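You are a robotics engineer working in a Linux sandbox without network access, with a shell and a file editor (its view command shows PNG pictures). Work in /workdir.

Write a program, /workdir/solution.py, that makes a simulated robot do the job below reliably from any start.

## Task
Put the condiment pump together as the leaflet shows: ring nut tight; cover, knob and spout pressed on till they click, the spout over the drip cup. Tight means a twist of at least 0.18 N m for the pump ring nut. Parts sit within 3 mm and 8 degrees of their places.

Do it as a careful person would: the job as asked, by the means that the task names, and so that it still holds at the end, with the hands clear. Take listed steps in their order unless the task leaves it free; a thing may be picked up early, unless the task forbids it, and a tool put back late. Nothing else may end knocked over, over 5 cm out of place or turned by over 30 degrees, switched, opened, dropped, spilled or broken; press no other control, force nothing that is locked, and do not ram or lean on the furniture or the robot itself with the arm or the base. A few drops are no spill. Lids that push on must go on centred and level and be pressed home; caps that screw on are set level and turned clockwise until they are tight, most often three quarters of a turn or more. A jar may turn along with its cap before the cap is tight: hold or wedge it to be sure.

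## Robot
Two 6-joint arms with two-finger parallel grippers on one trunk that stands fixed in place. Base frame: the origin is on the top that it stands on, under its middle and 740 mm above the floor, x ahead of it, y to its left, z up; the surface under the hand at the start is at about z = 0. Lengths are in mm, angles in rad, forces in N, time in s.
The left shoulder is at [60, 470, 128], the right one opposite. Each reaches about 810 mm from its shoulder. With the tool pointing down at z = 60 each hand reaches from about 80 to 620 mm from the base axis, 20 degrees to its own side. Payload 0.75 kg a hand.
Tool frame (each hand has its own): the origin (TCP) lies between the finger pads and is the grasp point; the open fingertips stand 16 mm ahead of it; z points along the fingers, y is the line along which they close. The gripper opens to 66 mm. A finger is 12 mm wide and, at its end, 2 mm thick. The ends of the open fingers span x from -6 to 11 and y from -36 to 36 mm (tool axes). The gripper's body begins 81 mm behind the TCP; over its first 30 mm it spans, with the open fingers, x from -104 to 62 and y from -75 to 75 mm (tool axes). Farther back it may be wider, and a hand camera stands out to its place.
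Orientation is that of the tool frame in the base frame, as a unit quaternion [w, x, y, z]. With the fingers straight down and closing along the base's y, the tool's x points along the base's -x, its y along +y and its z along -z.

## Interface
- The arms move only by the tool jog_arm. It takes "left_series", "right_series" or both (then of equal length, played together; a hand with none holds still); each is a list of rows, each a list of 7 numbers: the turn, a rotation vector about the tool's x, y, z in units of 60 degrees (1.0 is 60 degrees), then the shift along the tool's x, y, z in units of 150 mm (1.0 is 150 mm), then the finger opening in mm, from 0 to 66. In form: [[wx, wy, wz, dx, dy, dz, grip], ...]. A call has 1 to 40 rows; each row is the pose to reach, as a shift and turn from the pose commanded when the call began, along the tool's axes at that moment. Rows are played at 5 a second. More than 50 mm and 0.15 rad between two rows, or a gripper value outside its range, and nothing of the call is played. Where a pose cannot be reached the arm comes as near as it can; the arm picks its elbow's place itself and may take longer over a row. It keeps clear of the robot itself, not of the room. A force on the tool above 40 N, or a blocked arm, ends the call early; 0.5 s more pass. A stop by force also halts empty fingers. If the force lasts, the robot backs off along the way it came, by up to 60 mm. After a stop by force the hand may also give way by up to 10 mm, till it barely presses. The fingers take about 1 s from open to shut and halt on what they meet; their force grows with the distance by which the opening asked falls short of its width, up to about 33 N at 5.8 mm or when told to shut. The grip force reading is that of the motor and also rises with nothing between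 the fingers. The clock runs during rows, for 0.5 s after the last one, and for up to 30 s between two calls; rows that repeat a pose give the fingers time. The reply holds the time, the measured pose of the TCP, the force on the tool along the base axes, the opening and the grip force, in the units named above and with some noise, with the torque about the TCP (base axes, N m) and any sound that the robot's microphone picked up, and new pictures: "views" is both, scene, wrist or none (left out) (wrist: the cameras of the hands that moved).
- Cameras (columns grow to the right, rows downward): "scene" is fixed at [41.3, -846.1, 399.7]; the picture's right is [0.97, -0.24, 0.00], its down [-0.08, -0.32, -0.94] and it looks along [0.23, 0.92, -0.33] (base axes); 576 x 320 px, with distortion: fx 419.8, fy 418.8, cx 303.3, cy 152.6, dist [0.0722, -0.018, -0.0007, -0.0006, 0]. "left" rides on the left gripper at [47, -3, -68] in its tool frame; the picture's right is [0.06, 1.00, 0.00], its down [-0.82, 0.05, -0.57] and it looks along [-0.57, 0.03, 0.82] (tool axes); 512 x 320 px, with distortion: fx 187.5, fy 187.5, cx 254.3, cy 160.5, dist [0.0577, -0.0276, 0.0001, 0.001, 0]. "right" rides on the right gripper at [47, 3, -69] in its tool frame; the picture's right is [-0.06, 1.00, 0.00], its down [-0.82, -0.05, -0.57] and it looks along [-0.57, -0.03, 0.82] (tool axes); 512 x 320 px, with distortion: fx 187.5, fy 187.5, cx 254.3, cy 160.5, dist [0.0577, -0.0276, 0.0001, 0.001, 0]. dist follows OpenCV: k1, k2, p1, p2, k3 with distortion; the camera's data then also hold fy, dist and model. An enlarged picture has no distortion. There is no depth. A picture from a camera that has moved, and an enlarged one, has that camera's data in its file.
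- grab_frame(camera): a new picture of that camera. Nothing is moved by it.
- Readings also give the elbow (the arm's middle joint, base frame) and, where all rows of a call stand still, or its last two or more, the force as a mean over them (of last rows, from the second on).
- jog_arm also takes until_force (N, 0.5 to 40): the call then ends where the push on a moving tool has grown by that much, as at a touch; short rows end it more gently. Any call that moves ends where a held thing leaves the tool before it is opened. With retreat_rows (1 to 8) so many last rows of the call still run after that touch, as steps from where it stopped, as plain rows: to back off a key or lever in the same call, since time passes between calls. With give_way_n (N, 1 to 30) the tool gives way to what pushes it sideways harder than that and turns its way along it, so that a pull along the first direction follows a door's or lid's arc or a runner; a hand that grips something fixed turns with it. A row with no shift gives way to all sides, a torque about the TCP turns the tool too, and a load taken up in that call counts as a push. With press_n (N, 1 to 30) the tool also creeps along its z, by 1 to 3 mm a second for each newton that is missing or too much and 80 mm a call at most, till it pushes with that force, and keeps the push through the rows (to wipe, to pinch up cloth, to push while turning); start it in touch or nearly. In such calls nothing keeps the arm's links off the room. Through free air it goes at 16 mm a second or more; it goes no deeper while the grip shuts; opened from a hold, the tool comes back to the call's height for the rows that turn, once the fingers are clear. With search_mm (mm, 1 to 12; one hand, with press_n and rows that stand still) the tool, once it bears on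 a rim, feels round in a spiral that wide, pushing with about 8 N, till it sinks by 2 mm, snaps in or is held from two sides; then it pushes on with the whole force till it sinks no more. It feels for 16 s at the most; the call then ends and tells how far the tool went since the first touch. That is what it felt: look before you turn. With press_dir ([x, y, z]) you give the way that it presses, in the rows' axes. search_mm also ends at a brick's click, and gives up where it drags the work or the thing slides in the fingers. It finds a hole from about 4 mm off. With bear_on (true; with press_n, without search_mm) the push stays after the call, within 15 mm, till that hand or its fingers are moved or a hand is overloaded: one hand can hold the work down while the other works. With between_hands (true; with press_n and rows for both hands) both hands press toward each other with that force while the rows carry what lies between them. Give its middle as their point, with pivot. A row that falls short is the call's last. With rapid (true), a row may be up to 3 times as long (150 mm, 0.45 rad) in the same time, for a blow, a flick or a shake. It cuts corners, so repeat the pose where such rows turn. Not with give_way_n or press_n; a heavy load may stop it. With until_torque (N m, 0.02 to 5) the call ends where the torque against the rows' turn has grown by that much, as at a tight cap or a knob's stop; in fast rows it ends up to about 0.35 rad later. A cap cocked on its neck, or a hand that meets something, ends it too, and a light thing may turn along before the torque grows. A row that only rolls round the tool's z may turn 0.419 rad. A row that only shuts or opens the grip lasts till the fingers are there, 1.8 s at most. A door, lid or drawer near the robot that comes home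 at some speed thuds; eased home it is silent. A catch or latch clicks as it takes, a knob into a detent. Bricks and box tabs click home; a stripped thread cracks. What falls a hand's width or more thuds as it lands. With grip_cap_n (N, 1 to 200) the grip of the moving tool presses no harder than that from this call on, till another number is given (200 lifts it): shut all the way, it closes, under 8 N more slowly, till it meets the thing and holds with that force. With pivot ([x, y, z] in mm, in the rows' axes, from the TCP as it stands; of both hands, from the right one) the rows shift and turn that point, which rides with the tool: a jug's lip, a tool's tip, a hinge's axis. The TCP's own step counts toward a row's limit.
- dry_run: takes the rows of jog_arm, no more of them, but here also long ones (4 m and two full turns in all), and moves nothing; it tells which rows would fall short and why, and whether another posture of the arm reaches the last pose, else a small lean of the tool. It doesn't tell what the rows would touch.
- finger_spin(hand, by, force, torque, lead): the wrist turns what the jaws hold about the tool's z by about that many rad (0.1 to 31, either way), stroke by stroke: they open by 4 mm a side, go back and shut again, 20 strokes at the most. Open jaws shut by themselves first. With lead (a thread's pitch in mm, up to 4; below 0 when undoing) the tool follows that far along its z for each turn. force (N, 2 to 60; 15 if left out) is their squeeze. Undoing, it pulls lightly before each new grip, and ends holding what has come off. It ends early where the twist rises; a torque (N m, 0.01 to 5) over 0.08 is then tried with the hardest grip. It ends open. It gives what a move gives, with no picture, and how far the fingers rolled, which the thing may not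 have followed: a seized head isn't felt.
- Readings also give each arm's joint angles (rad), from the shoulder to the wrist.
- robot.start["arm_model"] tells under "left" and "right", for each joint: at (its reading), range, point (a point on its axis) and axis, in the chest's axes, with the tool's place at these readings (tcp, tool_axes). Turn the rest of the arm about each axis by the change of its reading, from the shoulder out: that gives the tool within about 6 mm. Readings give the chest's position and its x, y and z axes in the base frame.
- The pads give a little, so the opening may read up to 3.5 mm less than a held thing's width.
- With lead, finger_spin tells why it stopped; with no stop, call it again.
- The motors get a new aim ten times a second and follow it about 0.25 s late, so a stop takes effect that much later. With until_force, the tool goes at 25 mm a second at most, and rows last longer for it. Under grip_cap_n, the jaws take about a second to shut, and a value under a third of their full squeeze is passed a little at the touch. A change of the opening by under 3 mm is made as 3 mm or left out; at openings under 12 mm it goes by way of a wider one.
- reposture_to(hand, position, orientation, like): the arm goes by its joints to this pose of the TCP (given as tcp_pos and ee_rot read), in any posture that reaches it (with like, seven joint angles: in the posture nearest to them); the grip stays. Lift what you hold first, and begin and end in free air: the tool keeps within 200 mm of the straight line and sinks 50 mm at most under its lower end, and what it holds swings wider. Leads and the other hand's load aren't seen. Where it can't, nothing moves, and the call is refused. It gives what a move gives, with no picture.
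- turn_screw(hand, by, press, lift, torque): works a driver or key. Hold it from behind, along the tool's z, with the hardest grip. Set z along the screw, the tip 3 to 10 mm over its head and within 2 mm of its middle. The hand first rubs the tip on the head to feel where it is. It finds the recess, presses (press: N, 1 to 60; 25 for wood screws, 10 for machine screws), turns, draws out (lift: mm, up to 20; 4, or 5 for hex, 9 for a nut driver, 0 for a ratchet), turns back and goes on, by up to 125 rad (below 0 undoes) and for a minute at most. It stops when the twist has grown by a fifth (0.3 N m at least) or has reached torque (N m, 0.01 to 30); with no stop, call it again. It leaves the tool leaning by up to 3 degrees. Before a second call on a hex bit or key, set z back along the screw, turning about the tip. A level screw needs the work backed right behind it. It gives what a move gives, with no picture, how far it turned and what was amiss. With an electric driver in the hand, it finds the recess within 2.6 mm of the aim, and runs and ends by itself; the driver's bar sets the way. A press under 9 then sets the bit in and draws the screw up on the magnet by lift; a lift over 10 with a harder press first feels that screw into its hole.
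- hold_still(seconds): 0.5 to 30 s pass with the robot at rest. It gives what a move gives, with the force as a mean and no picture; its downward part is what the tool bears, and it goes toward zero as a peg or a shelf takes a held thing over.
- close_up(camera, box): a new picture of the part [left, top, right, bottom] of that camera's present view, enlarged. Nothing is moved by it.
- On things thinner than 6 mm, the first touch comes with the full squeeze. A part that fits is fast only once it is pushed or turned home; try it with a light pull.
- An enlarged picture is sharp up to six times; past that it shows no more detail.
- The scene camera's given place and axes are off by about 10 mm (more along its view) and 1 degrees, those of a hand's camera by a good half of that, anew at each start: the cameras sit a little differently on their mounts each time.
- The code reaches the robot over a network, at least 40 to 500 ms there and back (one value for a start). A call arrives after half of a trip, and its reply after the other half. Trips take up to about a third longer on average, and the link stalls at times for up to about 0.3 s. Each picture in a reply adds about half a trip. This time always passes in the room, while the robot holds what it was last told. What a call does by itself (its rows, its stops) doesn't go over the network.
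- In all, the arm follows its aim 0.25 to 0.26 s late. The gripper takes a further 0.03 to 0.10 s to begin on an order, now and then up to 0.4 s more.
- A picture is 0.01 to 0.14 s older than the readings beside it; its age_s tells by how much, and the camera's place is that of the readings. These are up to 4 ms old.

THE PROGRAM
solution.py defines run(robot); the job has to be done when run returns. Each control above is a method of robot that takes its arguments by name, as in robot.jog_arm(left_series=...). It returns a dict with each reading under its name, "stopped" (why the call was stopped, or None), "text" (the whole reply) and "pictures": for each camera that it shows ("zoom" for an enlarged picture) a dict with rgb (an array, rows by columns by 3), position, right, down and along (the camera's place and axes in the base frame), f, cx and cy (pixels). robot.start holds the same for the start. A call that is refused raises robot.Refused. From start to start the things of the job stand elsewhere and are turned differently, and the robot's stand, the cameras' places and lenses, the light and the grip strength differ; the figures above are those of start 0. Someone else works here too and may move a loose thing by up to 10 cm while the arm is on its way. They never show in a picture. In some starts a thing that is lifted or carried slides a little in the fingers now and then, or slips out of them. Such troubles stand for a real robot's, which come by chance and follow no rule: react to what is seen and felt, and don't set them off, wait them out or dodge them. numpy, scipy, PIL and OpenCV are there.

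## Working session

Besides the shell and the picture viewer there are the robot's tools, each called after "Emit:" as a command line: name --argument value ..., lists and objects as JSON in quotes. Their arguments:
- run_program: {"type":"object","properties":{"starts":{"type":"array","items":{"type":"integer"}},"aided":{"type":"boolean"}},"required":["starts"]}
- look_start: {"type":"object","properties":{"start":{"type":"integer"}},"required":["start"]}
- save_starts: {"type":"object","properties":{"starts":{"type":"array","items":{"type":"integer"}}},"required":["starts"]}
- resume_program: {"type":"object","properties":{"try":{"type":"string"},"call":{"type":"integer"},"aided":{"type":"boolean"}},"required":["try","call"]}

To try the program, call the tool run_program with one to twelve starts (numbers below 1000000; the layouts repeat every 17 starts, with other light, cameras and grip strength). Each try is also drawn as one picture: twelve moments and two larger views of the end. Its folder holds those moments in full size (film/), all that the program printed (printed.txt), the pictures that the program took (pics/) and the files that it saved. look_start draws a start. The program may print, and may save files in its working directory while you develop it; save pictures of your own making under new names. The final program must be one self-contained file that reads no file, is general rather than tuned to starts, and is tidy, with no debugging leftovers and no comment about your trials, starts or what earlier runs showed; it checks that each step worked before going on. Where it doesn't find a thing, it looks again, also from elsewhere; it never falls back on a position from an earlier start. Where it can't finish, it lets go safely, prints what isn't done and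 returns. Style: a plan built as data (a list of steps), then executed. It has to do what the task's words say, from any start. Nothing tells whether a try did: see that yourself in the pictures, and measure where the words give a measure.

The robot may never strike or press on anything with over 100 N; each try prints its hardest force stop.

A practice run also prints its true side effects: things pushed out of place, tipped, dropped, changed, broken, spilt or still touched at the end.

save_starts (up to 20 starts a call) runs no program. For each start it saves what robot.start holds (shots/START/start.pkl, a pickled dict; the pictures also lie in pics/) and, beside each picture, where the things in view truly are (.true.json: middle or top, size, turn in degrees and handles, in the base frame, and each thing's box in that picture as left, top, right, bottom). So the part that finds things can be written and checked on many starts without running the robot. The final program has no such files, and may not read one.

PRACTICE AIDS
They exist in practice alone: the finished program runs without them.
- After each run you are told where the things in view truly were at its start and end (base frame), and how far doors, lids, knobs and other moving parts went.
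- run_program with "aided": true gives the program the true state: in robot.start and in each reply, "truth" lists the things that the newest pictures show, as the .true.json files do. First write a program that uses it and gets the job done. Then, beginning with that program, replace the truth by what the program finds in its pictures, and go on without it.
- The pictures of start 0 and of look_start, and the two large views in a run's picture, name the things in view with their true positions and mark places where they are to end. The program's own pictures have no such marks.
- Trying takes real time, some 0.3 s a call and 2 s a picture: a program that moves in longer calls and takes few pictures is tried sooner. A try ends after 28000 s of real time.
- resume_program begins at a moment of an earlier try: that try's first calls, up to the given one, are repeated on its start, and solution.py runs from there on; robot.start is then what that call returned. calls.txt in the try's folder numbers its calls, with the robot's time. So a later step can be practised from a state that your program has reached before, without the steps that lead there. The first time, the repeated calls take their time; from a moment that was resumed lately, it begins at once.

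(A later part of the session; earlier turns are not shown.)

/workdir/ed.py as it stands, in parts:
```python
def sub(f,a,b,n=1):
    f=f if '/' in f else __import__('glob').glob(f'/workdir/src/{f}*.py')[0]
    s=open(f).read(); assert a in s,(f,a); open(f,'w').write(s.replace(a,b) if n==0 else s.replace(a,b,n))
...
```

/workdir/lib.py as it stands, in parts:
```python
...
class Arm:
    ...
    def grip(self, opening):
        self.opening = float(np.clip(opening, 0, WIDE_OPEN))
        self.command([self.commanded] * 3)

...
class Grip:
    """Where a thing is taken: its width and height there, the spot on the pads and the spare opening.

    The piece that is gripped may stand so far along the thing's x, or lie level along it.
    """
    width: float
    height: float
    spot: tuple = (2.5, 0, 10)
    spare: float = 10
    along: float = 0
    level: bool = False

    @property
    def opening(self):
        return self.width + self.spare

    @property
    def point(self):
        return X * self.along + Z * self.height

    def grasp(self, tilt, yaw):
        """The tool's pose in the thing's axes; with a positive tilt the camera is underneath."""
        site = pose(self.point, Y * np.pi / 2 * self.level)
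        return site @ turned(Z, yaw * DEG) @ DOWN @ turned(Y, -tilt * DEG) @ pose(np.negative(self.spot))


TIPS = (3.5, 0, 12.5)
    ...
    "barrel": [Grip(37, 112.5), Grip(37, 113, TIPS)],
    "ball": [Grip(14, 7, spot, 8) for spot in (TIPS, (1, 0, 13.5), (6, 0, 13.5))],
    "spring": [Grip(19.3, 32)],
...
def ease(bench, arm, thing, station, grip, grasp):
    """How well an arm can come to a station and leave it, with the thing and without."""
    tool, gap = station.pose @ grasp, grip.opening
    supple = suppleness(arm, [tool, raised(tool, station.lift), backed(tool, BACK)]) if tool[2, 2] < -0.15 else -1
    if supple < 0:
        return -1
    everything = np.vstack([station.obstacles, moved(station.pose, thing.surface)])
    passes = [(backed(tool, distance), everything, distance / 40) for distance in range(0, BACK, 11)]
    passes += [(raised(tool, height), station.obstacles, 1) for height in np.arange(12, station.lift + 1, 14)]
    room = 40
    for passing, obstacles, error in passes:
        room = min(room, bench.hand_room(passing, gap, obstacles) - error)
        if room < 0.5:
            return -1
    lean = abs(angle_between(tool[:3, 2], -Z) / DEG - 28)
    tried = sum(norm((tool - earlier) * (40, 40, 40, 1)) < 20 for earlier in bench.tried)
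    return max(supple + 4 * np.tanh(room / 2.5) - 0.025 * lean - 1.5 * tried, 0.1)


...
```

```bash
cd /workdir; cat src/p5_search.py; cat src/x7.py
```

```text
# ---------------------------------------------------------------- finding the things

def tray_mask(picture, tray):
    red, green, blue = picture.smooth.transpose(2, 0, 1)
    excess = blue - np.maximum(red, 0.8 * green) if tray.name == "blue tray" else green - np.maximum(red, blue)
    return np.clip(excess / (red + green + blue + 30) * 20 - 0.3, 0, 1)


def ground_grid(middle, reach, step):
    x, y = np.meshgrid(*[np.arange(at - reach, at + reach + 0.1, step) for at in middle[:2]])
    return np.c_[x.ravel(), y.ravel(), np.zeros(x.size)]


def find_tray(bench, arm, tray):
    """Find a tray by its colour, in front of an arm, and align the arm's camera with it."""
    aim = np.array([320, 0.65 * arm.origin[1, 3], 0])
    for attempt in range(5):
        bench.travel(arm, bench.vantage(arm, aim, attempt * 0.3, 70 * DEG, 380))
        picture = bench.photograph(arm)
        mask, ground = tray_mask(picture, tray), ground_grid(aim, 350, 4)
        seen = moved(inv(arm.camera.pose), ground)
        values = sample(mask, picture.project(seen)[None])[0] * picture.shows(seen)
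        cells = (values > 0.5).reshape(2 * [int(len(ground) ** 0.5)]).astype(np.uint8)
        count, labels, stats, _ = cv2.connectedComponentsWithStats(cv2.morphologyEx(cells, cv2.MORPH_OPEN, np.ones((3, 3))))
        if count < 2:
            continue
        patch = ground[labels.ravel() == 1 + stats[1:, cv2.CC_STAT_AREA].argmax(), :2]
        middle, _, angle = cv2.minAreaRect(patch.astype(np.float32))
        aim = np.r_[middle, 0]
        tray.put(None, pose(aim, Z * wrapped(4 * angle * DEG) / 4), spread(20, 0.1, 0.02, 4))
        picture.smooth = np.dstack([100 * mask] * 3)
        found = bench.compare(arm, picture, tray, lambda view: outline([TRAY], inv(view)[:3, 3], 6))
        if found and found.quality > 0.5:
            bench.accept(arm, tray, found, 12)
            tray.found = True
            return
    raise Trouble(f"the {tray.name} is not to be seen")


def calibrate(bench, arm, tray):
    """Learn an arm's errors by looking at its tray from several sides."""
    views = [((0, 0), 30, 65, 320), ((0, 0), -60, 60, 300), ((-60, 0), 80, 65, 280), ((40, 0), 0, 40, 280),
             ((0, 0), -110, 70, 300)]
    sign = np.sign(arm.origin[1, 3])
    for (x, y), azimuth, elevation, distance in views:
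        aim = moved(tray.pose, (x, y, 0))
        bench.travel(arm, bench.vantage(arm, aim, sign * azimuth * DEG, elevation * DEG, distance))
        bench.register(arm, bench.photograph(arm), tray, 5)
        bench.register(arm, bench.photograph(arm, aim[None], 110), tray, 5)
        bench.calibrate_fingers(arm)
        arm.grip(arm.opening - 12)
    arm.grip(WIDE_OPEN)


KEYED = ("jar", "cover", "spout")
TONES = {"cup": "red", "collar": "red", "nut": "dark", "knob": "dark", "ball": "pale"}
STOCK = (("cover", "barrel", "spring", "ball"), ("plunger", "cup", "nut", "knob", "collar", "spout"))


def yaws(step):
    return [turned(Z, angle * DEG) for angle in np.arange(0, 360, step)]


def resting(thing, turn):
    """The pose in which a thing, turned so, touches the floor with its middle over the origin."""
    middle = moved(turn, thing.middle) if abs(turn[2, 2]) < 0.9 else np.zeros(3)
    return pose(-np.r_[middle[:2], moved(turn, thing.surface)[:, 2].min()]) @ turn


def rests(thing, fallen):
    """The poses in which a thing may be met, with how far it may lean from them (degrees)."""
    if thing.name == "spout":
        leans = [turned(Y, 7 * DEG)] + [turned(X, angle * DEG) for angle in (85, -85, 100, -100)]
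        return [(yaw @ resting(thing, lean), 6) for lean in leans for yaw in yaws(12)]
    found = [(yaw, 0.2) for yaw in yaws(15 if thing.name == "jar" else 360)]
    if thing.name == "plunger":
        found = [(np.eye(4), 2)]
    if fallen and thing.name not in ("jar", "cover", "ball"):
        found += [(yaw @ resting(thing, turned(Y, 90 * DEG)), 6) for yaw in yaws(12)]
        found += [(resting(thing, turned(Y, np.pi)), 2)] * (thing.name in ("nut", "knob", "cup"))
    return found


def scan(arm, picture, thing, poses, places, step, count):
    """Edge support of a thing for each pose at each place; places lie step mm apart."""
    to_camera, eye = inv(arm.camera.pose), arm.camera.pose[:3, 3]
    scores = np.zeros((len(poses), len(places)))
    tiles = np.unique(np.floor((places - places.min(0))[:, :2] / 70), axis=0, return_inverse=True)[1]
    for tile in range(tiles.max() + 1):
        here = places[tiles == tile]
        grain = norm(here.mean(0) - eye) / picture.focal[0]
        slack = int(2 ** np.clip(np.round(np.log2(0.7 * step / grain)), 0, 4))
        for i, rest in enumerate(poses):
            points, tangents = outline(thing.solids, moved(inv(rest), eye - here.mean(0)), 10 * thing.radius / count)
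            scores[i, tiles == tile] = picture.support(moved(to_camera, moved(rest, points) + here[:, None]),
                                                       tangents @ (to_camera @ rest)[:3, :3].T, slack)
    return scores


def has_tone(picture, thing, points):
    """Whether points in the camera's axes have the colour of a thing."""
    colours = sample(picture.smooth, picture.project(points)[None])[0]
    light = colours.max(1) / np.quantile(picture.smooth[::8, ::8].max(-1), 0.8)
    grey = np.ptp(colours, axis=1) < 0.25 * colours.max(1) + 8
    tones = {"red": colours[:, 0] > 1.4 * colours[:, 1:].max(1) + 5, "dark": grey & (light < 0.65),
             "pale": grey & (light > 0.55)}
    return tones.get(TONES.get(thing.name), light > 0)


def candidates(bench, arm, picture, thing, aim, reach, fallen):
    """The likeliest poses of a thing near a point, each with its lean."""
    places = ground_grid(aim, reach, 3)
    places[:, 2] = bench.floor(places)
    middles = places + Z * min(thing.middle[2], 12)
    seen = moved(inv(arm.camera.pose), middles)
    keep = picture.shows(seen, 10) & has_tone(picture, thing, seen) & (places[:, 0] < bench.far_edge)
    taken = cKDTree(bench.obstacles(thing, *bench.trays)[:, :2])
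    keep[keep] = taken.query(places[keep, :2])[0] > min(np.abs(thing.surface[:, 1]).max(), 40) - 3
    keep[keep] = bench.in_sight(arm, middles[keep])
    if not keep.any():
        return
    places, options = places[keep], rests(thing, fallen)
    scores = scan(arm, picture, thing, [rest for rest, _ in options], places, 3, 50)
    turns = np.array([rest[:3, :3].ravel() for rest, _ in options])
    for _ in range(3 if len(options) == 1 else 16):
        i, j = np.unravel_index(scores.argmax(), scores.shape)
        yield pose(places[j]) @ options[i][0], options[i][1]
        scores[np.ix_(norm(turns - turns[i], axis=1) < 0.35, norm(places - places[j], axis=1) < 7)] = 0


def suppose(thing, guess, lean):
    """Put a thing where a scan sees it."""
    yaw = 4 if thing.name in KEYED or abs(guess[2, 2]) < 0.9 else 0.01
    height = 4 if thing.name == "ball" else 0.3 + 0.5 * lean
    own_axes = adjoint(inv(guess) @ pose(moved(guess, thing.middle * (1, 1, lean > 3))))
    thing.put(None, guess, own_axes @ spread(3, height, lean, yaw) @ own_axes.T)


def spot(bench, arm, picture, thing, aim, reach, fallen):
    """Suppose a thing where a picture best shows it near a point; gives how well."""
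    rated = [(0, thing.pose, 0.2)]
    for guess, lean in candidates(bench, arm, picture, thing, aim, reach, fallen):
        suppose(thing, guess, lean)
        found = bench.compare(arm, picture, thing)
        if found:
            seen = guess @ twisted(found.twist)
            points = moved(seen, outline(thing.solids, moved(inv(seen), arm.camera.pose[:3, 3]), 3)[0])
            share = np.mean(picture.shows(moved(inv(arm.camera.pose), points)) & bench.in_sight(arm, points, thing))
            rated.append((found.merit * min(1, share + 0.15), guess, lean))
    merit, guess, lean = max(rated, key=lambda entry: entry[0])
    suppose(thing, guess, lean)
    return merit


def examine(bench, arm, thing, fallen):
    """Take a close look at a supposed thing; it counts as found if it shows well."""
    picture = bench.photograph(arm, thing.cloud, 16)
    merit = spot(bench, arm, picture, thing, thing.centre, 36 if thing.name == "jar" else 27, fallen)
    if merit > SURE_MATCH:
        thing.found = bool(bench.register(arm, picture, thing, 3))
    return merit


def search(bench, arm, things, aims, fallen=False):
    """Look for things round each aim in turn, then follow up the best leads from nearer by."""
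    leads = []
    for aim in aims:
        if all(thing.found for thing in things):
            return
        with suppress(Trouble):
            bench.visit(arm, aim)
            picture = bench.photograph(arm, aim[None], 125)
            for thing in things:
                if not thing.found and spot(bench, arm, picture, thing, aim, 190, fallen) > 0.35:
                    leads.append((examine(bench, arm, thing, fallen), thing, thing.pose))
    for _, thing, guess in sorted(leads, key=lambda lead: -lead[0])[:8]:
        for turn in (-40, 40):
            if not thing.found:
                suppose(thing, guess, 1)
                with suppress(Trouble):
                    bench.visit(arm, thing.centre, turn, 65, 200)
                    if examine(bench, arm, thing, fallen) < GOOD_MATCH:
                        break


def sweep(bench, arm):
    """Points to look at so that all of an arm's side of the table is seen."""
    centre, side = bench.trays[bench.arms.index(arm)].pose[:3, 3], np.sign(arm.origin[1, 3])
    offsets = (90, -90), (90, 100), (-60, 100), (-60, -90), (-200, -130), (-190, 40), (20, 190), (-150, -240)
    return [centre * (1, 1, 0) + (x, side * y, 0) for x, y in offsets]


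def free_arms(bench, point):
    """The arms that hold nothing, the nearer to a point first."""
    return sorted((arm for arm in bench.arms if not arm.held), key=lambda arm: norm(arm.origin[:3, 3] - point))


def find_again(bench, thing):
    """Search for a thing that is not where it was: first nearby, then on the whole table."""
    last, thing.found = thing.centre * (1, 1, 0), False
    arms = free_arms(bench, last)
    search(bench, arms[0], [thing], [last + shift for shift in (0, 70 * Y, -70 * Y, 60 * X, -70 * X)], True)
    for arm in arms:
        search(bench, arm, [thing], sweep(bench, arm) + [X * x + 0.12 * Y * arm.origin[1, 3] for x in (230, 400)], True)
    if not thing.found:
        thing.put(None, pose(last - thing.middle), EXACT)
        raise Trouble(f"the {thing.name} is nowhere to be seen")


def nipple_support(arm, picture, cover):
    """How well a picture shows the cover's nipple at each of 120 turns of the cover."""
    supports = []
    for yaw in yaws(3):
        view = inv(arm.camera.pose) @ cover.pose @ yaw
        points, tangents = outline(cover.solids[1:], inv(view)[:3, 3], 1)
        supports.append(picture.support(moved(view, points)[None], tangents @ view[:3, :3].T, 2)[0])
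    return np.array(supports)


def revisit(bench, thing):
    """Look at a loose thing from near by and from two sides; search for it if it has gone."""
    for _ in range(3):
        if not thing.found:
            find_again(bench, thing)
        arm = free_arms(bench, thing.centre)[0]
        verdicts, supports = [], 0
        for turn in (-35, 35):
            bench.visit(arm, thing.centre, turn, 60, 170 + thing.radius)
            picture = bench.photograph(arm, thing.cloud)
            verdicts.append(bench.register(arm, picture, thing, 2))
            if thing.name == "ball":
                bench.register(arm, picture, min(bench.trays, key=lambda tray: norm(tray.centre - thing.centre)), 4)
            if thing.name == "cover":
                supports += nipple_support(arm, picture, thing)
        if not (verdicts[-1] or verdicts == [True, None]):
            thing.found = False
            continue
        if thing.name == "cover":
            thing.put(None, thing.pose @ yaws(3)[supports.argmax()], spread(1, 0.3, 0.2, 3))
            bench.register(arm, picture, thing, 2)
        return settle(bench, thing)
    raise Trouble(f"the {thing.name} does not show clearly")


def settle(bench, thing):
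    """Take it that a thing which is nearly on the floor rests on it."""
    lowest = thing.cloud[thing.cloud[:, 2].argmin()]
    rise = bench.floor(lowest[None])[0] - lowest[2]
    if abs(rise) < 3.5:
        thing.observe(None, np.r_[Z, np.cross(lowest, Z)] @ adjoint(thing.pose), rise, 0.4)


def survey(bench):
    """Learn the arms' errors and find everything on the table."""
    for task in (find_tray, calibrate):
        for arm, tray in zip(bench.arms, bench.trays):
            task(bench, arm, tray)
    jar = bench.things["jar"]
    middle = np.mean([tray.pose[:3, 3] for tray in bench.trays], axis=0)
    for arm, names in zip(bench.arms, STOCK):
        search(bench, arm, [jar], [middle + 40 * Z + shift for shift in (0, 60 * X, -60 * X)])
        for turn in (-30, 30) if jar.found else ():
            bench.visit(arm, jar.centre, turn, 45)
            bench.register(arm, bench.photograph(arm, jar.cloud), jar, 3)
        for group in (names[:-1], names[-1:]):
            search(bench, arm, [bench.things[name] for name in group], sweep(bench, arm))
        bench.park(arm)
    for thing in bench.things.values():
        if not thing.found:
            with suppress(Trouble):
                find_again(bench, thing)
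    bench.surveyed = True
def rel(f,txt=''):
    t=Dev.truth.get(f.part.name,{}); note('REL',txt,f.part.name,twist_of(inv(f.seat)@f.part.pose)*[1,1,1,57.3,57.3,57.3],t.get('foot_top_z'),t.get('tilt'),'age',Dev.calls-t.get('call',0))
wrap(Fitting,'look',lambda r,f,*a: rel(f,','.join(sorted(t.name for t in r))))
wrap(globals(),'swing',lambda r,*a: note('SWING',r[0].arm.side,angle_between(r[1][0][:3,2],-Z)/DEG))
for _n in('direct_hold','best_relay','best_meeting'):
    wrap(globals(),_n,lambda r,*a,_n=_n: note('PLAN',_n,r and r.merit) if _n!='direct_hold' or (len(a[0])>16 and len(a[1])>16) else None)
_print=print
def print(*a):
    note('SAY',*a)
    if a[0] in('DONE','FAILED','EXC','end'): _print(*a)
_recover=Fitting.recover
def recover(self):
    import traceback
    note('WHERE',' < '.join(f.name for f in traceback.extract_tb(sys.exc_info()[2])[::-1] if f.name not in('g','f')))
    try: _recover(self)
    except Trouble as e: note('RECOVER FAILED',e); raise
    finally: note('RECOVERED',[a.held and a.held.name for a in self.bench.arms],off_truth(self.part))
Fitting.recover=recover
def tag_of(step): return 'tight' if step.action is screw_tight else step.part
@guarded
def run(robot):
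    b,tag=load(robot)
    if b is None:
        b=Bench(robot); survey(b); save(b,'survey'); tag='survey'
        for t in b.things.values(): note('FOUND',t.name,off_truth(t))
    names=['survey']+[tag_of(s) for s in PLAN]
    try:
        for step in PLAN[names.index(tag):]:
            note('STEP',tag_of(step)); carry_out(b,step); save(b,tag_of(step))
        print('DONE')
    except Trouble as e: print('FAILED',e)
    leave(b)
```

```bash
cd /workdir; cat ed.py; cat build.py; cat lg.sh; python - <<'E'
from ed import *
sub('p6','''    The piece that is gripped may stand so far along the thing's x, or lie level along it.
''','''    The piece that is gripped may stand so far along the thing's x, or lie level along it.
    The fingers need so much room; below zero they may brush a tray's rim.
''')
sub('p6','''    level: bool = False

''','''    level: bool = False
    room: float = 0.5

''')
sub('p6','''[Grip(14, 7, spot, 8) for spot in (TIPS, (1, 0, 13.5), (6, 0, 13.5))],''','''[Grip(14, 7, TIPS, 8), Grip(14, 7, (6, 0, 13.5), 8), Grip(14, 7.3, (1, 0, 13.5), 7, room=-2)],''')
sub('p6','if room < 0.5:','if room < grip.room:')
E
python build.py x7; python -c "import lib"
```

```text
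def sub(f,a,b,n=1):
    f=f if '/' in f else __import__('glob').glob(f'/workdir/src/{f}*.py')[0]
    s=open(f).read(); assert a in s,(f,a); open(f,'w').write(s.replace(a,b) if n==0 else s.replace(a,b,n))
def between(f,a,b,new):
    """replace from the start of a up to (not including) b; b=None means end of file"""
    f=__import__('glob').glob(f'/workdir/src/{f}*.py')[0]
    s=open(f).read(); i=s.index(a); j=s.index(b,i+1) if b else len(s); open(f,'w').write(s[:i]+new+s[j:])
import glob,sys
src=''.join(open(f).read() for f in sorted(glob.glob('/workdir/src/p[0-9]*.py')))
open('/workdir/lib.py','w').write(src)
if len(sys.argv)>1 and sys.argv[1]=='final': open('/workdir/solution.py','w').write(src)
elif len(sys.argv)>1: open('/workdir/solution.py','w').write(src+'\n\n'+open('/workdir/src/dev.py').read()+'\n'+open(f'/workdir/src/{sys.argv[1]}.py').read()*(sys.argv[1]!='dev'))
#!/bin/bash
# lg.sh RUN FROM [cols]: log without match lines from a pattern on
sed -n "/$2/,\$p" /workdir/runs/$1/log.txt | grep -v "  match" | sed 's/  */ /g; s/\[ /[/g' | cut -c1-${3:-170}
```

Emit:
run_program --starts '[0,1,2,5,7,9,10,16]' --aided true

```text
start 0: the program ran to its end; ended at 656 s after 274 calls; force stops 0; side effects: none; picture: runs/040_start0/film.png
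truly, at the start (base frame, mm): pump jar middle [285.0, 31.0, 56.0], turned -115.0 degrees; pump barrel middle [390.0, 241.0, 62.0], turned -124.0 degrees; pump spring middle [372.0, 428.0, 32.0], turned 150.0 degrees; pump plunger middle [382.0, -220.0, 49.0], turned 90.0 degrees; portion collar middle [315.0, -286.0, 12.0], turned 153.0 degrees; drip cup middle [414.0, -305.0, 19.0], turned 70.0 degrees; pump cover middle [249.0, 284.0, 20.0], turned -107.0 degrees; pump ring nut middle [204.0, -225.0, 17.0], turned 57.0 degrees; pump knob middle [237.0, -356.0, 18.0], turned -2.0 degrees; pump spout middle [344.0, -369.0, 30.0], turned -110.0 degrees; condiment pump leaflet middle [597.0, 10.0, 133.0], turned -90.0 degrees; green drying tray middle [327.0, -295.0, 8.0], turned -90.0 degrees; blue drying tray middle [327.0, 315.0, 15.0], turned -90.0 degrees
truly, at the end (base frame, mm): pump jar middle [285.0, 31.0, 56.0], turned -115.0 degrees; pump barrel middle [317.0, 16.0, 89.0], turned 137.0 degrees; valve ball middle [146.0, 372.0, 7.0], turned 72.0 degrees; pump spring middle [372.0, 428.0, 32.0], turned 150.0 degrees; pump plunger middle [382.0, -220.0, 49.0], turned 90.0 degrees; portion collar middle [315.0, -286.0, 12.0], turned 153.0 degrees; drip cup middle [414.0, -305.0, 19.0], turned 70.0 degrees; pump cover middle [317.0, 16.0, 120.0], turned -115.0 degrees; pump ring nut middle [204.0, -225.0, 17.0], turned 57.0 degrees; pump knob middle [237.0, -356.0, 18.0], turned -2.0 degrees; pump spout middle [344.0, -369.0, 30.0], turned -110.0 degrees; blue drying tray middle [327.0, 315.0, 15.0], turned -90.0 degrees; green drying tray middle [327.0, -295.0, 8.0], turned -90.0 degrees
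FAILED giving up on the ball
end 274 562

start 1: the program ran to its end; ended at 2200 s after 1147 calls; force stops 3, the hardest at 40 N; side effects: none; picture: runs/040_start1/film.png
truly, at the start (base frame, mm): pump jar middle [339.0, -60.0, 56.0], turned -120.0 degrees; pump barrel middle [330.0, 333.0, 62.0], turned -90.0 degrees; valve ball middle [137.0, 137.0, 7.0], turned -12.0 degrees; pump spring middle [408.0, 247.0, 32.0], turned 83.0 degrees; pump plunger middle [382.0, -270.0, 49.0], turned 90.0 degrees; portion collar middle [279.0, -418.0, 12.0], turned -29.0 degrees; drip cup middle [429.0, -393.0, 19.0], turned 11.0 degrees; pump cover middle [221.0, 206.0, 20.0], turned -1.0 degrees; pump ring nut middle [274.0, -275.0, 17.0], turned 120.0 degrees; pump knob middle [184.0, -341.0, 18.0], turned 35.0 degrees; pump spout middle [399.0, -490.0, 15.0], turned -99.0 degrees; green drying tray middle [327.0, -345.0, 8.0], turned -90.0 degrees; blue drying tray middle [327.0, 265.0, 15.0], turned -90.0 degrees
truly, at the end (base frame, mm): pump jar middle [338.0, -59.0, 56.0], turned -119.0 degrees; pump barrel middle [369.0, -76.0, 89.0], turned -59.0 degrees; pump spring middle [368.0, -75.0, 81.0], turned 115.0 degrees; pump plunger middle [369.0, -75.0, 153.0], turned 89.0 degrees; portion collar middle [369.0, -75.0, 159.0], turned -131.0 degrees; drip cup middle [282.0, -27.0, 27.0], turned 101.0 degrees; pump cover middle [368.0, -76.0, 120.0], turned -120.0 degrees; pump ring nut middle [368.0, -76.0, 139.0], turned 13.0 degrees; pump knob middle [369.0, -75.0, 202.0], turned -61.0 degrees; pump spout middle [308.0, -40.0, 145.0], turned -121.0 degrees; green drying tray middle [327.0, -344.0, 8.0], turned -90.0 degrees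; blue drying tray middle [327.0, 265.0, 15.0], turned -90.0 degrees
DONE
end 1147 1342

start 2: the program ran to its end; ended at 2365 s after 1091 calls; force stops 0; side effects: none; picture: runs/040_start2/film.png
truly, at the start (base frame, mm): pump jar middle [328.0, 14.0, 56.0], turned -99.0 degrees; pump barrel middle [433.0, 417.0, 62.0], turned 41.0 degrees; valve ball middle [138.0, 314.0, 7.0], turned -171.0 degrees; pump spring middle [392.0, 263.0, 32.0], turned 41.0 degrees; pump plunger middle [382.0, -220.0, 49.0], turned 90.0 degrees; portion collar middle [466.0, -213.0, 12.0], turned 138.0 degrees; drip cup middle [296.0, -271.0, 19.0], turned -40.0 degrees; pump cover middle [242.0, 282.0, 20.0], turned 65.0 degrees; pump ring nut middle [274.0, -184.0, 17.0], turned -128.0 degrees; pump knob middle [97.0, -270.0, 14.0], turned 50.0 degrees; pump spout middle [344.0, -369.0, 30.0], turned -110.0 degrees; condiment pump leaflet middle [597.0, 10.0, 133.0], turned -90.0 degrees; green drying tray middle [327.0, -295.0, 8.0], turned -90.0 degrees; blue drying tray middle [327.0, 315.0, 15.0], turned -90.0 degrees
truly, at the end (base frame, mm): pump jar middle [326.0, 16.0, 56.0], turned -99.0 degrees; pump barrel middle [361.0, 12.0, 89.0], turned -48.0 degrees; valve ball middle [361.0, 12.0, 41.0], turned 153.0 degrees; pump spring middle [362.0, 11.0, 81.0], turned 13.0 degrees; portion collar middle [361.0, 12.0, 159.0], turned -104.0 degrees; drip cup middle [262.0, 27.0, 27.0], turned 40.0 degrees; pump cover middle [361.0, 11.0, 120.0], turned -105.0 degrees; pump ring nut middle [361.0, 11.0, 139.0], turned 88.0 degrees; pump knob middle [361.0, 12.0, 202.0], turned -40.0 degrees; pump spout middle [292.0, 26.0, 145.0], turned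 -99.0 degrees; blue drying tray middle [327.0, 315.0, 15.0], turned -90.0 degrees; green drying tray middle [327.0, -295.0, 8.0], turned -90.0 degrees
DONE
end 1091 1478

start 5: the program ran to its end; ended at 1980 s after 953 calls; force stops 0; side effects: none; picture: runs/040_start5/film.png
truly, at the start (base frame, mm): pump jar middle [355.0, 7.0, 56.0], turned -120.0 degrees; pump barrel middle [446.0, 312.0, 62.0], turned -113.0 degrees; valve ball middle [234.0, 441.0, 11.0], turned -104.0 degrees; pump spring middle [293.0, 418.0, 32.0], turned -149.0 degrees; pump plunger middle [382.0, -220.0, 49.0], turned 90.0 degrees; portion collar middle [437.0, -346.0, 12.0], turned -148.0 degrees; drip cup middle [333.0, -295.0, 19.0], turned 140.0 degrees; pump cover middle [262.0, 263.0, 20.0], turned 20.0 degrees; pump ring nut middle [270.0, -202.0, 17.0], turned 75.0 degrees; pump knob middle [218.0, -278.0, 18.0], turned 76.0 degrees; pump spout middle [344.0, -369.0, 30.0], turned -110.0 degrees; green drying tray middle [327.0, -295.0, 8.0], turned -90.0 degrees; condiment pump leaflet middle [597.0, 10.0, 133.0], turned -90.0 degrees; blue drying tray middle [327.0, 315.0, 15.0], turned -90.0 degrees
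truly, at the end (base frame, mm): pump jar middle [353.0, 2.0, 56.0], turned -122.0 degrees; pump barrel middle [383.0, -16.0, 89.0], turned -174.0 degrees; valve ball middle [383.0, -16.0, 41.0], turned -124.0 degrees; pump spring middle [384.0, -16.0, 81.0], turned -32.0 degrees; pump plunger middle [384.0, -16.0, 153.0], turned 149.0 degrees; portion collar middle [384.0, -16.0, 159.0], turned 163.0 degrees; drip cup middle [298.0, 36.0, 27.0], turned -53.0 degrees; pump cover middle [383.0, -16.0, 120.0], turned -121.0 degrees; pump ring nut middle [383.0, -16.0, 139.0], turned -41.0 degrees; pump knob middle [384.0, -16.0, 202.0], turned -74.0 degrees; pump spout middle [323.0, 22.0, 145.0], turned -124.0 degrees; green drying tray middle [327.0, -295.0, 8.0], turned -90.0 degrees; blue drying tray middle [327.0, 315.0, 15.0], turned -90.0 degrees
DONE
end 953 1224

start 7: the program ran to its end; ended at 1745 s after 864 calls; force stops 0; side effects: none; picture: runs/040_start7/film.png
truly, at the start (base frame, mm): pump jar middle [288.0, 84.0, 56.0], turned -72.0 degrees; pump barrel middle [456.0, 284.0, 62.0], turned -141.0 degrees; valve ball middle [229.0, 471.0, 11.0], turned 104.0 degrees; pump spring middle [452.0, 410.0, 32.0], turned 173.0 degrees; pump plunger middle [353.0, -170.0, 49.0], turned 84.0 degrees; portion collar middle [377.0, -307.0, 12.0], turned 130.0 degrees; drip cup middle [309.0, -222.0, 19.0], turned -22.0 degrees; pump cover middle [272.0, 315.0, 20.0], turned -55.0 degrees; pump ring nut middle [209.0, -156.0, 17.0], turned -96.0 degrees; pump knob middle [192.0, -274.0, 18.0], turned 16.0 degrees; pump spout middle [303.0, -388.0, 14.0], turned -120.0 degrees; green drying tray middle [291.0, -239.0, 8.0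], turned -96.0 degrees; condiment pump leaflet middle [597.0, 60.0, 133.0], turned -90.0 degrees; blue drying tray middle [327.0, 365.0, 15.0], turned -90.0 degrees
truly, at the end (base frame, mm): pump jar middle [289.0, 84.0, 56.0], turned -72.0 degrees; pump barrel middle [322.0, 93.0, 89.0], turned -169.0 degrees; valve ball middle [322.0, 93.0, 41.0], turned 76.0 degrees; pump spring middle [321.0, 93.0, 81.0], turned -150.0 degrees; pump plunger middle [322.0, 93.0, 153.0], turned 57.0 degrees; portion collar middle [322.0, 93.0, 159.0], turned 74.0 degrees; drip cup middle [227.0, 63.0, 27.0], turned -100.0 degrees; pump cover middle [322.0, 93.0, 120.0], turned -73.0 degrees; pump ring nut middle [322.0, 93.0, 139.0], turned 171.0 degrees; pump knob middle [322.0, 93.0, 202.0], turned -25.0 degrees; pump spout middle [254.0, 71.0, 145.0], turned -71.0 degrees; blue drying tray middle [327.0, 365.0, 15.0], turned -90.0 degrees; green drying tray middle [291.0, -239.0, 8.0], turned -96.0 degrees
DONE
end 864 1174

start 9: the program ran to its end; ended at 1300 s after 563 calls; force stops 0; side effects: none; picture: runs/040_start9/film.png
truly, at the start (base frame, mm): pump jar middle [307.0, -53.0, 56.0], turned -112.0 degrees; pump barrel middle [321.0, 337.0, 62.0], turned -25.0 degrees; valve ball middle [144.0, 177.0, 7.0], turned 59.0 degrees; pump spring middle [371.0, 188.0, 32.0], turned 22.0 degrees; pump plunger middle [382.0, -270.0, 49.0], turned 90.0 degrees; portion collar middle [434.0, -398.0, 12.0], turned -107.0 degrees; drip cup middle [462.0, -348.0, 19.0], turned -4.0 degrees; pump cover middle [249.0, 229.0, 20.0], turned 2.0 degrees; pump ring nut middle [212.0, -248.0, 17.0], turned -139.0 degrees; pump knob middle [180.0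, -335.0, 18.0], turned 86.0 degrees; pump spout middle [442.0, -473.0, 12.0], turned 156.0 degrees; blue drying tray middle [327.0, 265.0, 15.0], turned -90.0 degrees; green drying tray middle [327.0, -345.0, 8.0], turned -90.0 degrees
truly, at the end (base frame, mm): pump jar middle [306.0, -53.0, 56.0], turned -112.0 degrees; pump barrel middle [339.0, -66.0, 89.0], turned -47.0 degrees; valve ball middle [144.0, 177.0, 7.0], turned 59.0 degrees; pump spring middle [362.0, -25.0, 144.0], turned 85.0 degrees; pump plunger middle [382.0, -270.0, 49.0], turned 90.0 degrees; portion collar middle [434.0, -398.0, 12.0], turned -107.0 degrees; drip cup middle [462.0, -348.0, 19.0], turned -4.0 degrees; pump cover middle [339.0, -66.0, 120.0], turned -113.0 degrees; pump ring nut middle [212.0, -248.0, 17.0], turned -139.0 degrees; pump knob middle [180.0, -335.0, 18.0], turned 86.0 degrees; pump spout middle [442.0, -473.0, 12.0], turned 156.0 degrees; green drying tray middle [327.0, -345.0, 8.0], turned -90.0 degrees; folded orange t-shirt middle [515.0, 875.0, -147.0], turned 0.0 degrees
FAILED giving up on the spring
end 563 881

start 10: the program ran to its end; ended at 2503 s after 1023 calls; force stops 1, the hardest at 46 N; side effects: pump spout is still touched; picture: runs/040_start10/film.png
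truly, at the start (base frame, mm): pump jar middle [367.0, 7.0, 56.0], turned -78.0 degrees; pump barrel middle [417.0, 416.0, 62.0], turned 34.0 degrees; valve ball middle [175.0, 177.0, 19.0], turned -142.0 degrees; pump spring middle [462.0, 363.0, 32.0], turned -99.0 degrees; pump plunger middle [382.0, -220.0, 49.0], turned 90.0 degrees; portion collar middle [290.0, -391.0, 12.0], turned -46.0 degrees; drip cup middle [322.0, -305.0, 19.0], turned 90.0 degrees; pump cover middle [272.0, 265.0, 20.0], turned -55.0 degrees; pump ring nut middle [74.0, -182.0, 13.0], turned 127.0 degrees; pump knob middle [180.0, -341.0, 18.0], turned -117.0 degrees; pump spout middle [384.0, -455.0, 9.0], turned 54.0 degrees; green drying tray middle [327.0, -295.0, 8.0], turned -90.0 degrees; condiment pump leaflet middle [597.0, 10.0, 133.0], turned -90.0 degrees; blue drying tray middle [327.0, 315.0, 15.0], turned -90.0 degrees
truly, at the end (base frame, mm): pump jar middle [365.0, 12.0, 56.0], turned -76.0 degrees; pump barrel middle [341.0, 10.0, 126.0], turned -58.0 degrees; pump spring middle [335.0, 9.0, 121.0], turned 173.0 degrees; pump plunger middle [396.0, 20.0, 159.0], turned 89.0 degrees; portion collar middle [401.0, 21.0, 161.0], turned -133.0 degrees; drip cup middle [302.0, -4.0, 27.0], turned 14.0 degrees; pump cover middle [368.0, 15.0, 143.0], turned -77.0 degrees; pump ring nut middle [383.0, 18.0, 152.0], turned 85.0 degrees; pump knob middle [438.0, 28.0, 183.0], turned 106.0 degrees; pump spout middle [360.0, 7.0, 240.0], turned -71.0 degrees; condiment pump leaflet middle [597.0, 10.0, 133.0], turned -90.0 degrees; blue drying tray middle [327.0, 315.0, 15.0], turned -90.0 degrees; green drying tray middle [327.0, -295.0, 8.0], turned -90.0 degrees
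FAILED giving up on the spout
end 1023 1505

start 16: the program ran to its end; ended at 1924 s after 903 calls; force stops 0; side effects: none; picture: runs/040_start16/film.png
truly, at the start (base frame, mm): pump jar middle [295.0, 45.0, 56.0], turned -118.0 degrees; pump barrel middle [409.0, 297.0, 62.0], turned -150.0 degrees; pump spring middle [476.0, 396.0, 32.0], turned 45.0 degrees; pump plunger middle [382.0, -220.0, 49.0], turned 90.0 degrees; portion collar middle [359.0, -320.0, 12.0], turned -154.0 degrees; drip cup middle [454.0, -218.0, 19.0], turned 38.0 degrees; pump cover middle [272.0, 265.0, 20.0], turned -55.0 degrees; pump ring nut middle [251.0, -280.0, 17.0], turned 148.0 degrees; pump knob middle [237.0, -355.0, 18.0], turned 162.0 degrees; pump spout middle [344.0, -369.0, 30.0], turned -110.0 degrees; green drying tray middle [327.0, -295.0, 8.0], turned -90.0 degrees; condiment pump leaflet middle [597.0, 10.0, 133.0], turned -90.0 degrees; blue drying tray middle [327.0, 315.0, 15.0], turned -90.0 degrees
truly, at the end (base frame, mm): pump jar middle [295.0, 45.0, 56.0], turned -118.0 degrees; pump barrel middle [325.0, 28.0, 89.0], turned 121.0 degrees; valve ball middle [325.0, 28.0, 41.0], turned 17.0 degrees; pump spring middle [325.0, 27.0, 81.0], turned 112.0 degrees; pump plunger middle [326.0, 28.0, 153.0], turned 46.0 degrees; portion collar middle [326.0, 28.0, 159.0], turned 119.0 degrees; drip cup middle [237.0, 75.0, 27.0], turned 24.0 degrees; pump cover middle [326.0, 29.0, 120.0], turned -118.0 degrees; pump ring nut middle [326.0, 29.0, 139.0], turned 8.0 degrees; pump knob middle [326.0, 28.0, 202.0], turned 60.0 degrees; pump spout middle [264.0, 63.0, 145.0], turned -121.0 degrees; blue drying tray middle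 [327.0, 315.0, 15.0], turned -90.0 degrees; green drying tray middle [327.0, -295.0, 8.0], turned -90.0 degrees
DONE
end 903 1178
```

```bash
cd /workdir; for s in 0 1 2 5 7 9 10 16; do echo "== $s"; grep -E "SAY|WHERE|STOPPED|RECOVER|PLAN best" runs/040_start$s/log.txt | sed 's/  */ /g' | cut -c1-150; done
```

```text
== 0
[250] SAY ball: no hand can get at the ball
[250] WHERE fetch < bring < drop_in < carry_out
[250] RECOVERED [None, None] est-truth [-7.17 -1.64 -8.81] truth [146.0, 372.0, 7.0] tilt 0 yaw 72.0 est tilt 0.0 yaw 90.0 age 0
[254] SAY ball: no hand can get at the ball
[254] WHERE fetch < bring < drop_in < carry_out
[254] RECOVERED [None, None] est-truth [-7.27 -1.42 -8.63] truth [146.0, 372.0, 7.0] tilt 0 yaw 72.0 est tilt 0.0 yaw 90.0 age 0
[258] SAY ball: no hand can get at the ball
[258] WHERE fetch < bring < drop_in < carry_out
[258] RECOVERED [None, None] est-truth [-7.3 -1.4 -8.69] truth [146.0, 372.0, 7.0] tilt 0 yaw 72.0 est tilt 0.0 yaw 90.0 age 0
[262] SAY ball: no hand can get at the ball
[262] WHERE fetch < bring < drop_in < carry_out
[262] RECOVERED [None, None] est-truth [-7.38 -1.32 -8.68] truth [146.0, 372.0, 7.0] tilt 0 yaw 72.0 est tilt 0.0 yaw 90.0 age 0
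[266] SAY ball: no hand can get at the ball
[266] WHERE fetch < bring < drop_in < carry_out
[266] RECOVERED [None, None] est-truth [-7.41 -1.34 -8.78] truth [146.0, 372.0, 7.0] tilt 0 yaw 72.0 est tilt 0.0 yaw 90.0 age 0
[270] SAY ball: no hand can get at the ball
[270] WHERE fetch < bring < drop_in < carry_out
[270] RECOVERED [None, None] est-truth [-7.37 -1.31 -8.78] truth [146.0, 372.0, 7.0] tilt 0 yaw 72.0 est tilt 0.0 yaw 90.0 age 0
[270] SAY FAILED giving up on the ball
[274] SAY end 274 562
== 1
[174] STOPPED jog_arm stopped in row 4 (left hand): the force on the tool passed its limit at 40 N (the readings are from after the stop); the command
[174] SAY cover: the left arm was stopped: stopped in row 4 (left hand): the force on the tool passed its limit at 40 N (the readings are from after t
[174] WHERE command < command < push < press < press_on < carry_out
[177] RECOVERED ['cover', None] est-truth [ 0.03 -0.18 -4.42] truth [369.0, -77.0, 126.0] tilt 5 yaw -119.0 est tilt 9.6 yaw 239.7 age 0
[199] STOPPED jog_arm stopped in row 5 (left hand): the force on the tool passed its limit at 40 N (the readings are from after the stop); the command
[199] SAY cover: the left arm was stopped: stopped in row 5 (left hand): the force on the tool passed its limit at 40 N (the readings are from after t
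[199] WHERE command < command < push < press < press_on < carry_out
[201] RECOVER FAILED the left hand can't reach its aim
[201] RECOVERED ['cover', None] est-truth [ 2.6 -0.77 -1.74] truth [368.0, -77.0, 127.0] tilt 5 yaw -119.0 est tilt 6.7 yaw 237.4 age 0
[201] PLAN best_meeting None
[213] SAY cover: the cover had to be taken anew
[213] WHERE align < bring < press_on < carry_out
[213] RECOVERED [None, None] est-truth [ 3. -1. 0.1] truth [317.0, 226.0, 20.0] tilt 0 yaw 65.0 est tilt 0.0 yaw 60.0 age 0
[269] STOPPED jog_arm stopped in row 7 (left hand): the force on the tool passed its limit at 40 N (the readings are from after the stop); the command
[269] SAY cover: the left arm was stopped: stopped in row 7 (left hand): the force on the tool passed its limit at 40 N (the readings are from after t
[269] WHERE command < command < push < press < press_on < carry_out
[272] RECOVERED ['cover', None] est-truth [ 4.3 2.73 -4.89] truth [368.0, -75.0, 125.0] tilt 2 yaw -119.0 est tilt 5.2 yaw 242.1 age 0
[369] SAY ball: the ball has moved
[369] WHERE seize < pick_up < fetch < bring < drop_in < carry_out
[373] RECOVERED [None, None] est-truth [271.89 112.26 3.87] truth [137.0, 137.0, 7.0] tilt 0 yaw -12.0 est tilt 0.0 yaw 90.0 age 0
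[397] SAY ball: the fingers closed to 18 mm on the ball
[397] WHERE seize < pick_up < fetch < bring < drop_in < carry_out
[401] RECOVERED [None, None] est-truth [271.97 112.56 3.73] truth [137.0, 137.0, 7.0] tilt 0 yaw -12.0 est tilt 0.0 yaw 90.0 age 0
[556] STOPPED jog_arm stopped in row 8 (right hand): the held thing left the tool; the commanded pose is now the measured one
[556] SAY plunger: the right arm was stopped: stopped in row 8 (right hand): the held thing left the tool; the commanded pose is now the measured one
[556] WHERE command < command < follow < follow < line < pick_up < fetch < bring < set_in < carry_out
[558] RECOVERED [None, None] est-truth [ 27.11 -32.87 23. ] truth [360.0, -235.0, 22.0] tilt 98 yaw 18.0 est tilt 0.0 yaw 90.0 age 0
[1058] PLAN best_meeting 6.93
[1141] SAY DONE
[1147] SAY end 1147 1342
== 2
[407] SAY nut: the nut has moved
[407] WHERE seize < pick_up < fetch < bring < set_in < carry_out
[407] RECOVERED [None, None] est-truth [54.15 50.52 -0.47] truth [222.0, -232.0, 17.0] tilt 0 yaw -128.0 est tilt 0.2 yaw 90.0 age 0
[514] SAY nut: the cover has come off
[514] WHERE stroke < screw_tight < carry_out
[518] RECOVERED [None, None] est-truth [1.27 3.06 0.51] truth [362.0, 9.0, 146.0] tilt 0 yaw -35.0 est tilt 0.2 yaw 260.9 age 0
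[973] SAY spout: the spout is not on its seat
[973] WHERE confirm < press_on < carry_out
[976] RECOVER FAILED the right hand can't reach its aim
[976] RECOVERED [None, None] est-truth [ 0.95 2.93 -1.08] truth [292.0, 26.0, 145.0] tilt 0 yaw -99.0 est tilt 0.4 yaw 261.9 age 0
[1086] SAY DONE
[1091] SAY end 1091 1478
== 5
[867] PLAN best_meeting 6.96
[948] SAY DONE
[953] SAY end 953 1224
== 7
[859] SAY DONE
[864] SAY end 864 1174
== 9
[251] SAY ball: the ball has moved
[251] WHERE seize < pick_up < fetch < bring < drop_in < carry_out
[255] RECOVERED [None, None] est-truth [220.38 21.66 4.17] truth [144.0, 177.0, 7.0] tilt 0 yaw 59.0 est tilt 0.0 yaw 90.0 age 0
[387] SAY spring: the spring does not show clearly
[387] WHERE revisit < fetch < bring < drop_in < carry_out
[387] RECOVERED [None, None] est-truth [ -94.37 827.61 -132.33] truth [362.0, -25.0, 144.0] tilt 180 yaw 85.0 est tilt 94.2 yaw -35.5 age 0
[417] SAY spring: the spring does not show clearly
[417] WHERE revisit < fetch < bring < drop_in < carry_out
[417] RECOVERED [None, None] est-truth [ -90.33 710.6 -138.75] truth [362.0, -25.0, 144.0] tilt 180 yaw 85.0 est tilt 93.3 yaw 191.5 age 0
[452] SAY spring: the spring does not show clearly
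[452] WHERE revisit < fetch < bring < drop_in < carry_out
[452] RECOVERED [None, None] est-truth [ -91.94 711.54 -134.26] truth [362.0, -25.0, 144.0] tilt 180 yaw 85.0 est tilt 86.8 yaw 184.1 age 0
[485] SAY spring: the spring does not show clearly
[485] WHERE revisit < fetch < bring < drop_in < carry_out
[485] RECOVERED [None, None] est-truth [ -72.11 690.15 -135.28] truth [362.0, -25.0, 144.0] tilt 180 yaw 85.0 est tilt 85.8 yaw 169.2 age 0
[519] SAY spring: the spring does not show clearly
[519] WHERE revisit < fetch < bring < drop_in < carry_out
[519] RECOVERED [None, None] est-truth [ -93.08 687.48 -129. ] truth [362.0, -25.0, 144.0] tilt 180 yaw 85.0 est tilt 90.1 yaw 58.4 age 0
[558] SAY spring: the left arm does not get through
[558] WHERE travel < visit < revisit < fetch < bring < drop_in < carry_out
[558] RECOVERED [None, None] est-truth [ -81.65 928.02 -140.67] truth [362.0, -25.0, 144.0] tilt 180 yaw 85.0 est tilt 91.8 yaw -61.0 age 0
[558] SAY FAILED giving up on the spring
[561] SAY The left arm stays where it is: the left arm does not get through
[563] SAY end 563 881
== 10
[527] SAY nut: the cover has come off
[527] WHERE stroke < screw_tight < carry_out
[531] RECOVERED [None, None] est-truth [ 3.1 0.81 -0.69] truth [399.0, 19.0, 145.0] tilt 0 yaw 79.0 est tilt 0.1 yaw -76.5 age 0
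[872] PLAN best_meeting 6.57
[964] SAY spout: the spout is not on its seat
[964] WHERE confirm < press_on < carry_out
[966] RECOVER FAILED the left hand can't reach its aim
[966] RECOVERED [None, None] est-truth [ 0.75 0.13 -2.09] truth [330.0, 4.0, 147.0] tilt 0 yaw -77.0 est tilt 0.8 yaw -76.3 age 0
[1007] STOPPED jog_arm stopped in row 7 (right hand): the force on the tool passed its limit at 46 N (the readings are from after the stop); the comma
[1007] SAY spout: the right arm was stopped: stopped in row 7 (right hand): the force on the tool passed its limit at 46 N (the readings are from afte
[1007] WHERE command < command < follow < follow < line < move < steer < pass_gate < enter < press_on < carry_out
[1010] RECOVERED [None, 'spout'] est-truth [-23.22 2.46 -17.76] truth [358.0, 4.0, 219.0] tilt 53 yaw -71.0 est tilt 4.4 yaw -76.9 age 0
[1010] PLAN best_meeting None
[1010] SAY spout: there is no place for the spout
[1010] WHERE set_aside < align < bring < press_on < carry_out
[1013] RECOVERED [None, 'spout'] est-truth [-23.45 3.37 -17.61] truth [358.0, 3.0, 220.0] tilt 53 yaw -71.0 est tilt 4.5 yaw -76.9 age 0
[1013] PLAN best_meeting None
[1013] SAY spout: there is no place for the spout
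[1013] WHERE set_aside < align < bring < press_on < carry_out
[1016] RECOVERED [None, 'spout'] est-truth [-23.76 2.81 -17.85] truth [359.0, 5.0, 226.0] tilt 52 yaw -71.0 est tilt 5.3 yaw -77.1 age 0
[1016] PLAN best_meeting None
[1016] SAY spout: there is no place for the spout
[1016] WHERE set_aside < align < bring < press_on < carry_out
[1019] RECOVERED [None, 'spout'] est-truth [-23.87 3.36 -18.3 ] truth [360.0, 6.0, 233.0] tilt 52 yaw -71.0 est tilt 6.0 yaw -77.2 age 0
[1019] PLAN best_meeting None
[1019] SAY spout: there is no place for the spout
[1019] WHERE set_aside < align < bring < press_on < carry_out
[1022] RECOVERED [None, 'spout'] est-truth [-23.47 3.57 -17.99] truth [360.0, 7.0, 238.0] tilt 52 yaw -71.0 est tilt 6.7 yaw -77.3 age 0
[1022] SAY FAILED giving up on the spout
[1023] SAY The right arm stays where it is: there is no place for the spout
[1023] SAY end 1023 1505
== 16
[823] PLAN best_meeting 6.95
[897] SAY DONE
[903] SAY end 903 1178
```

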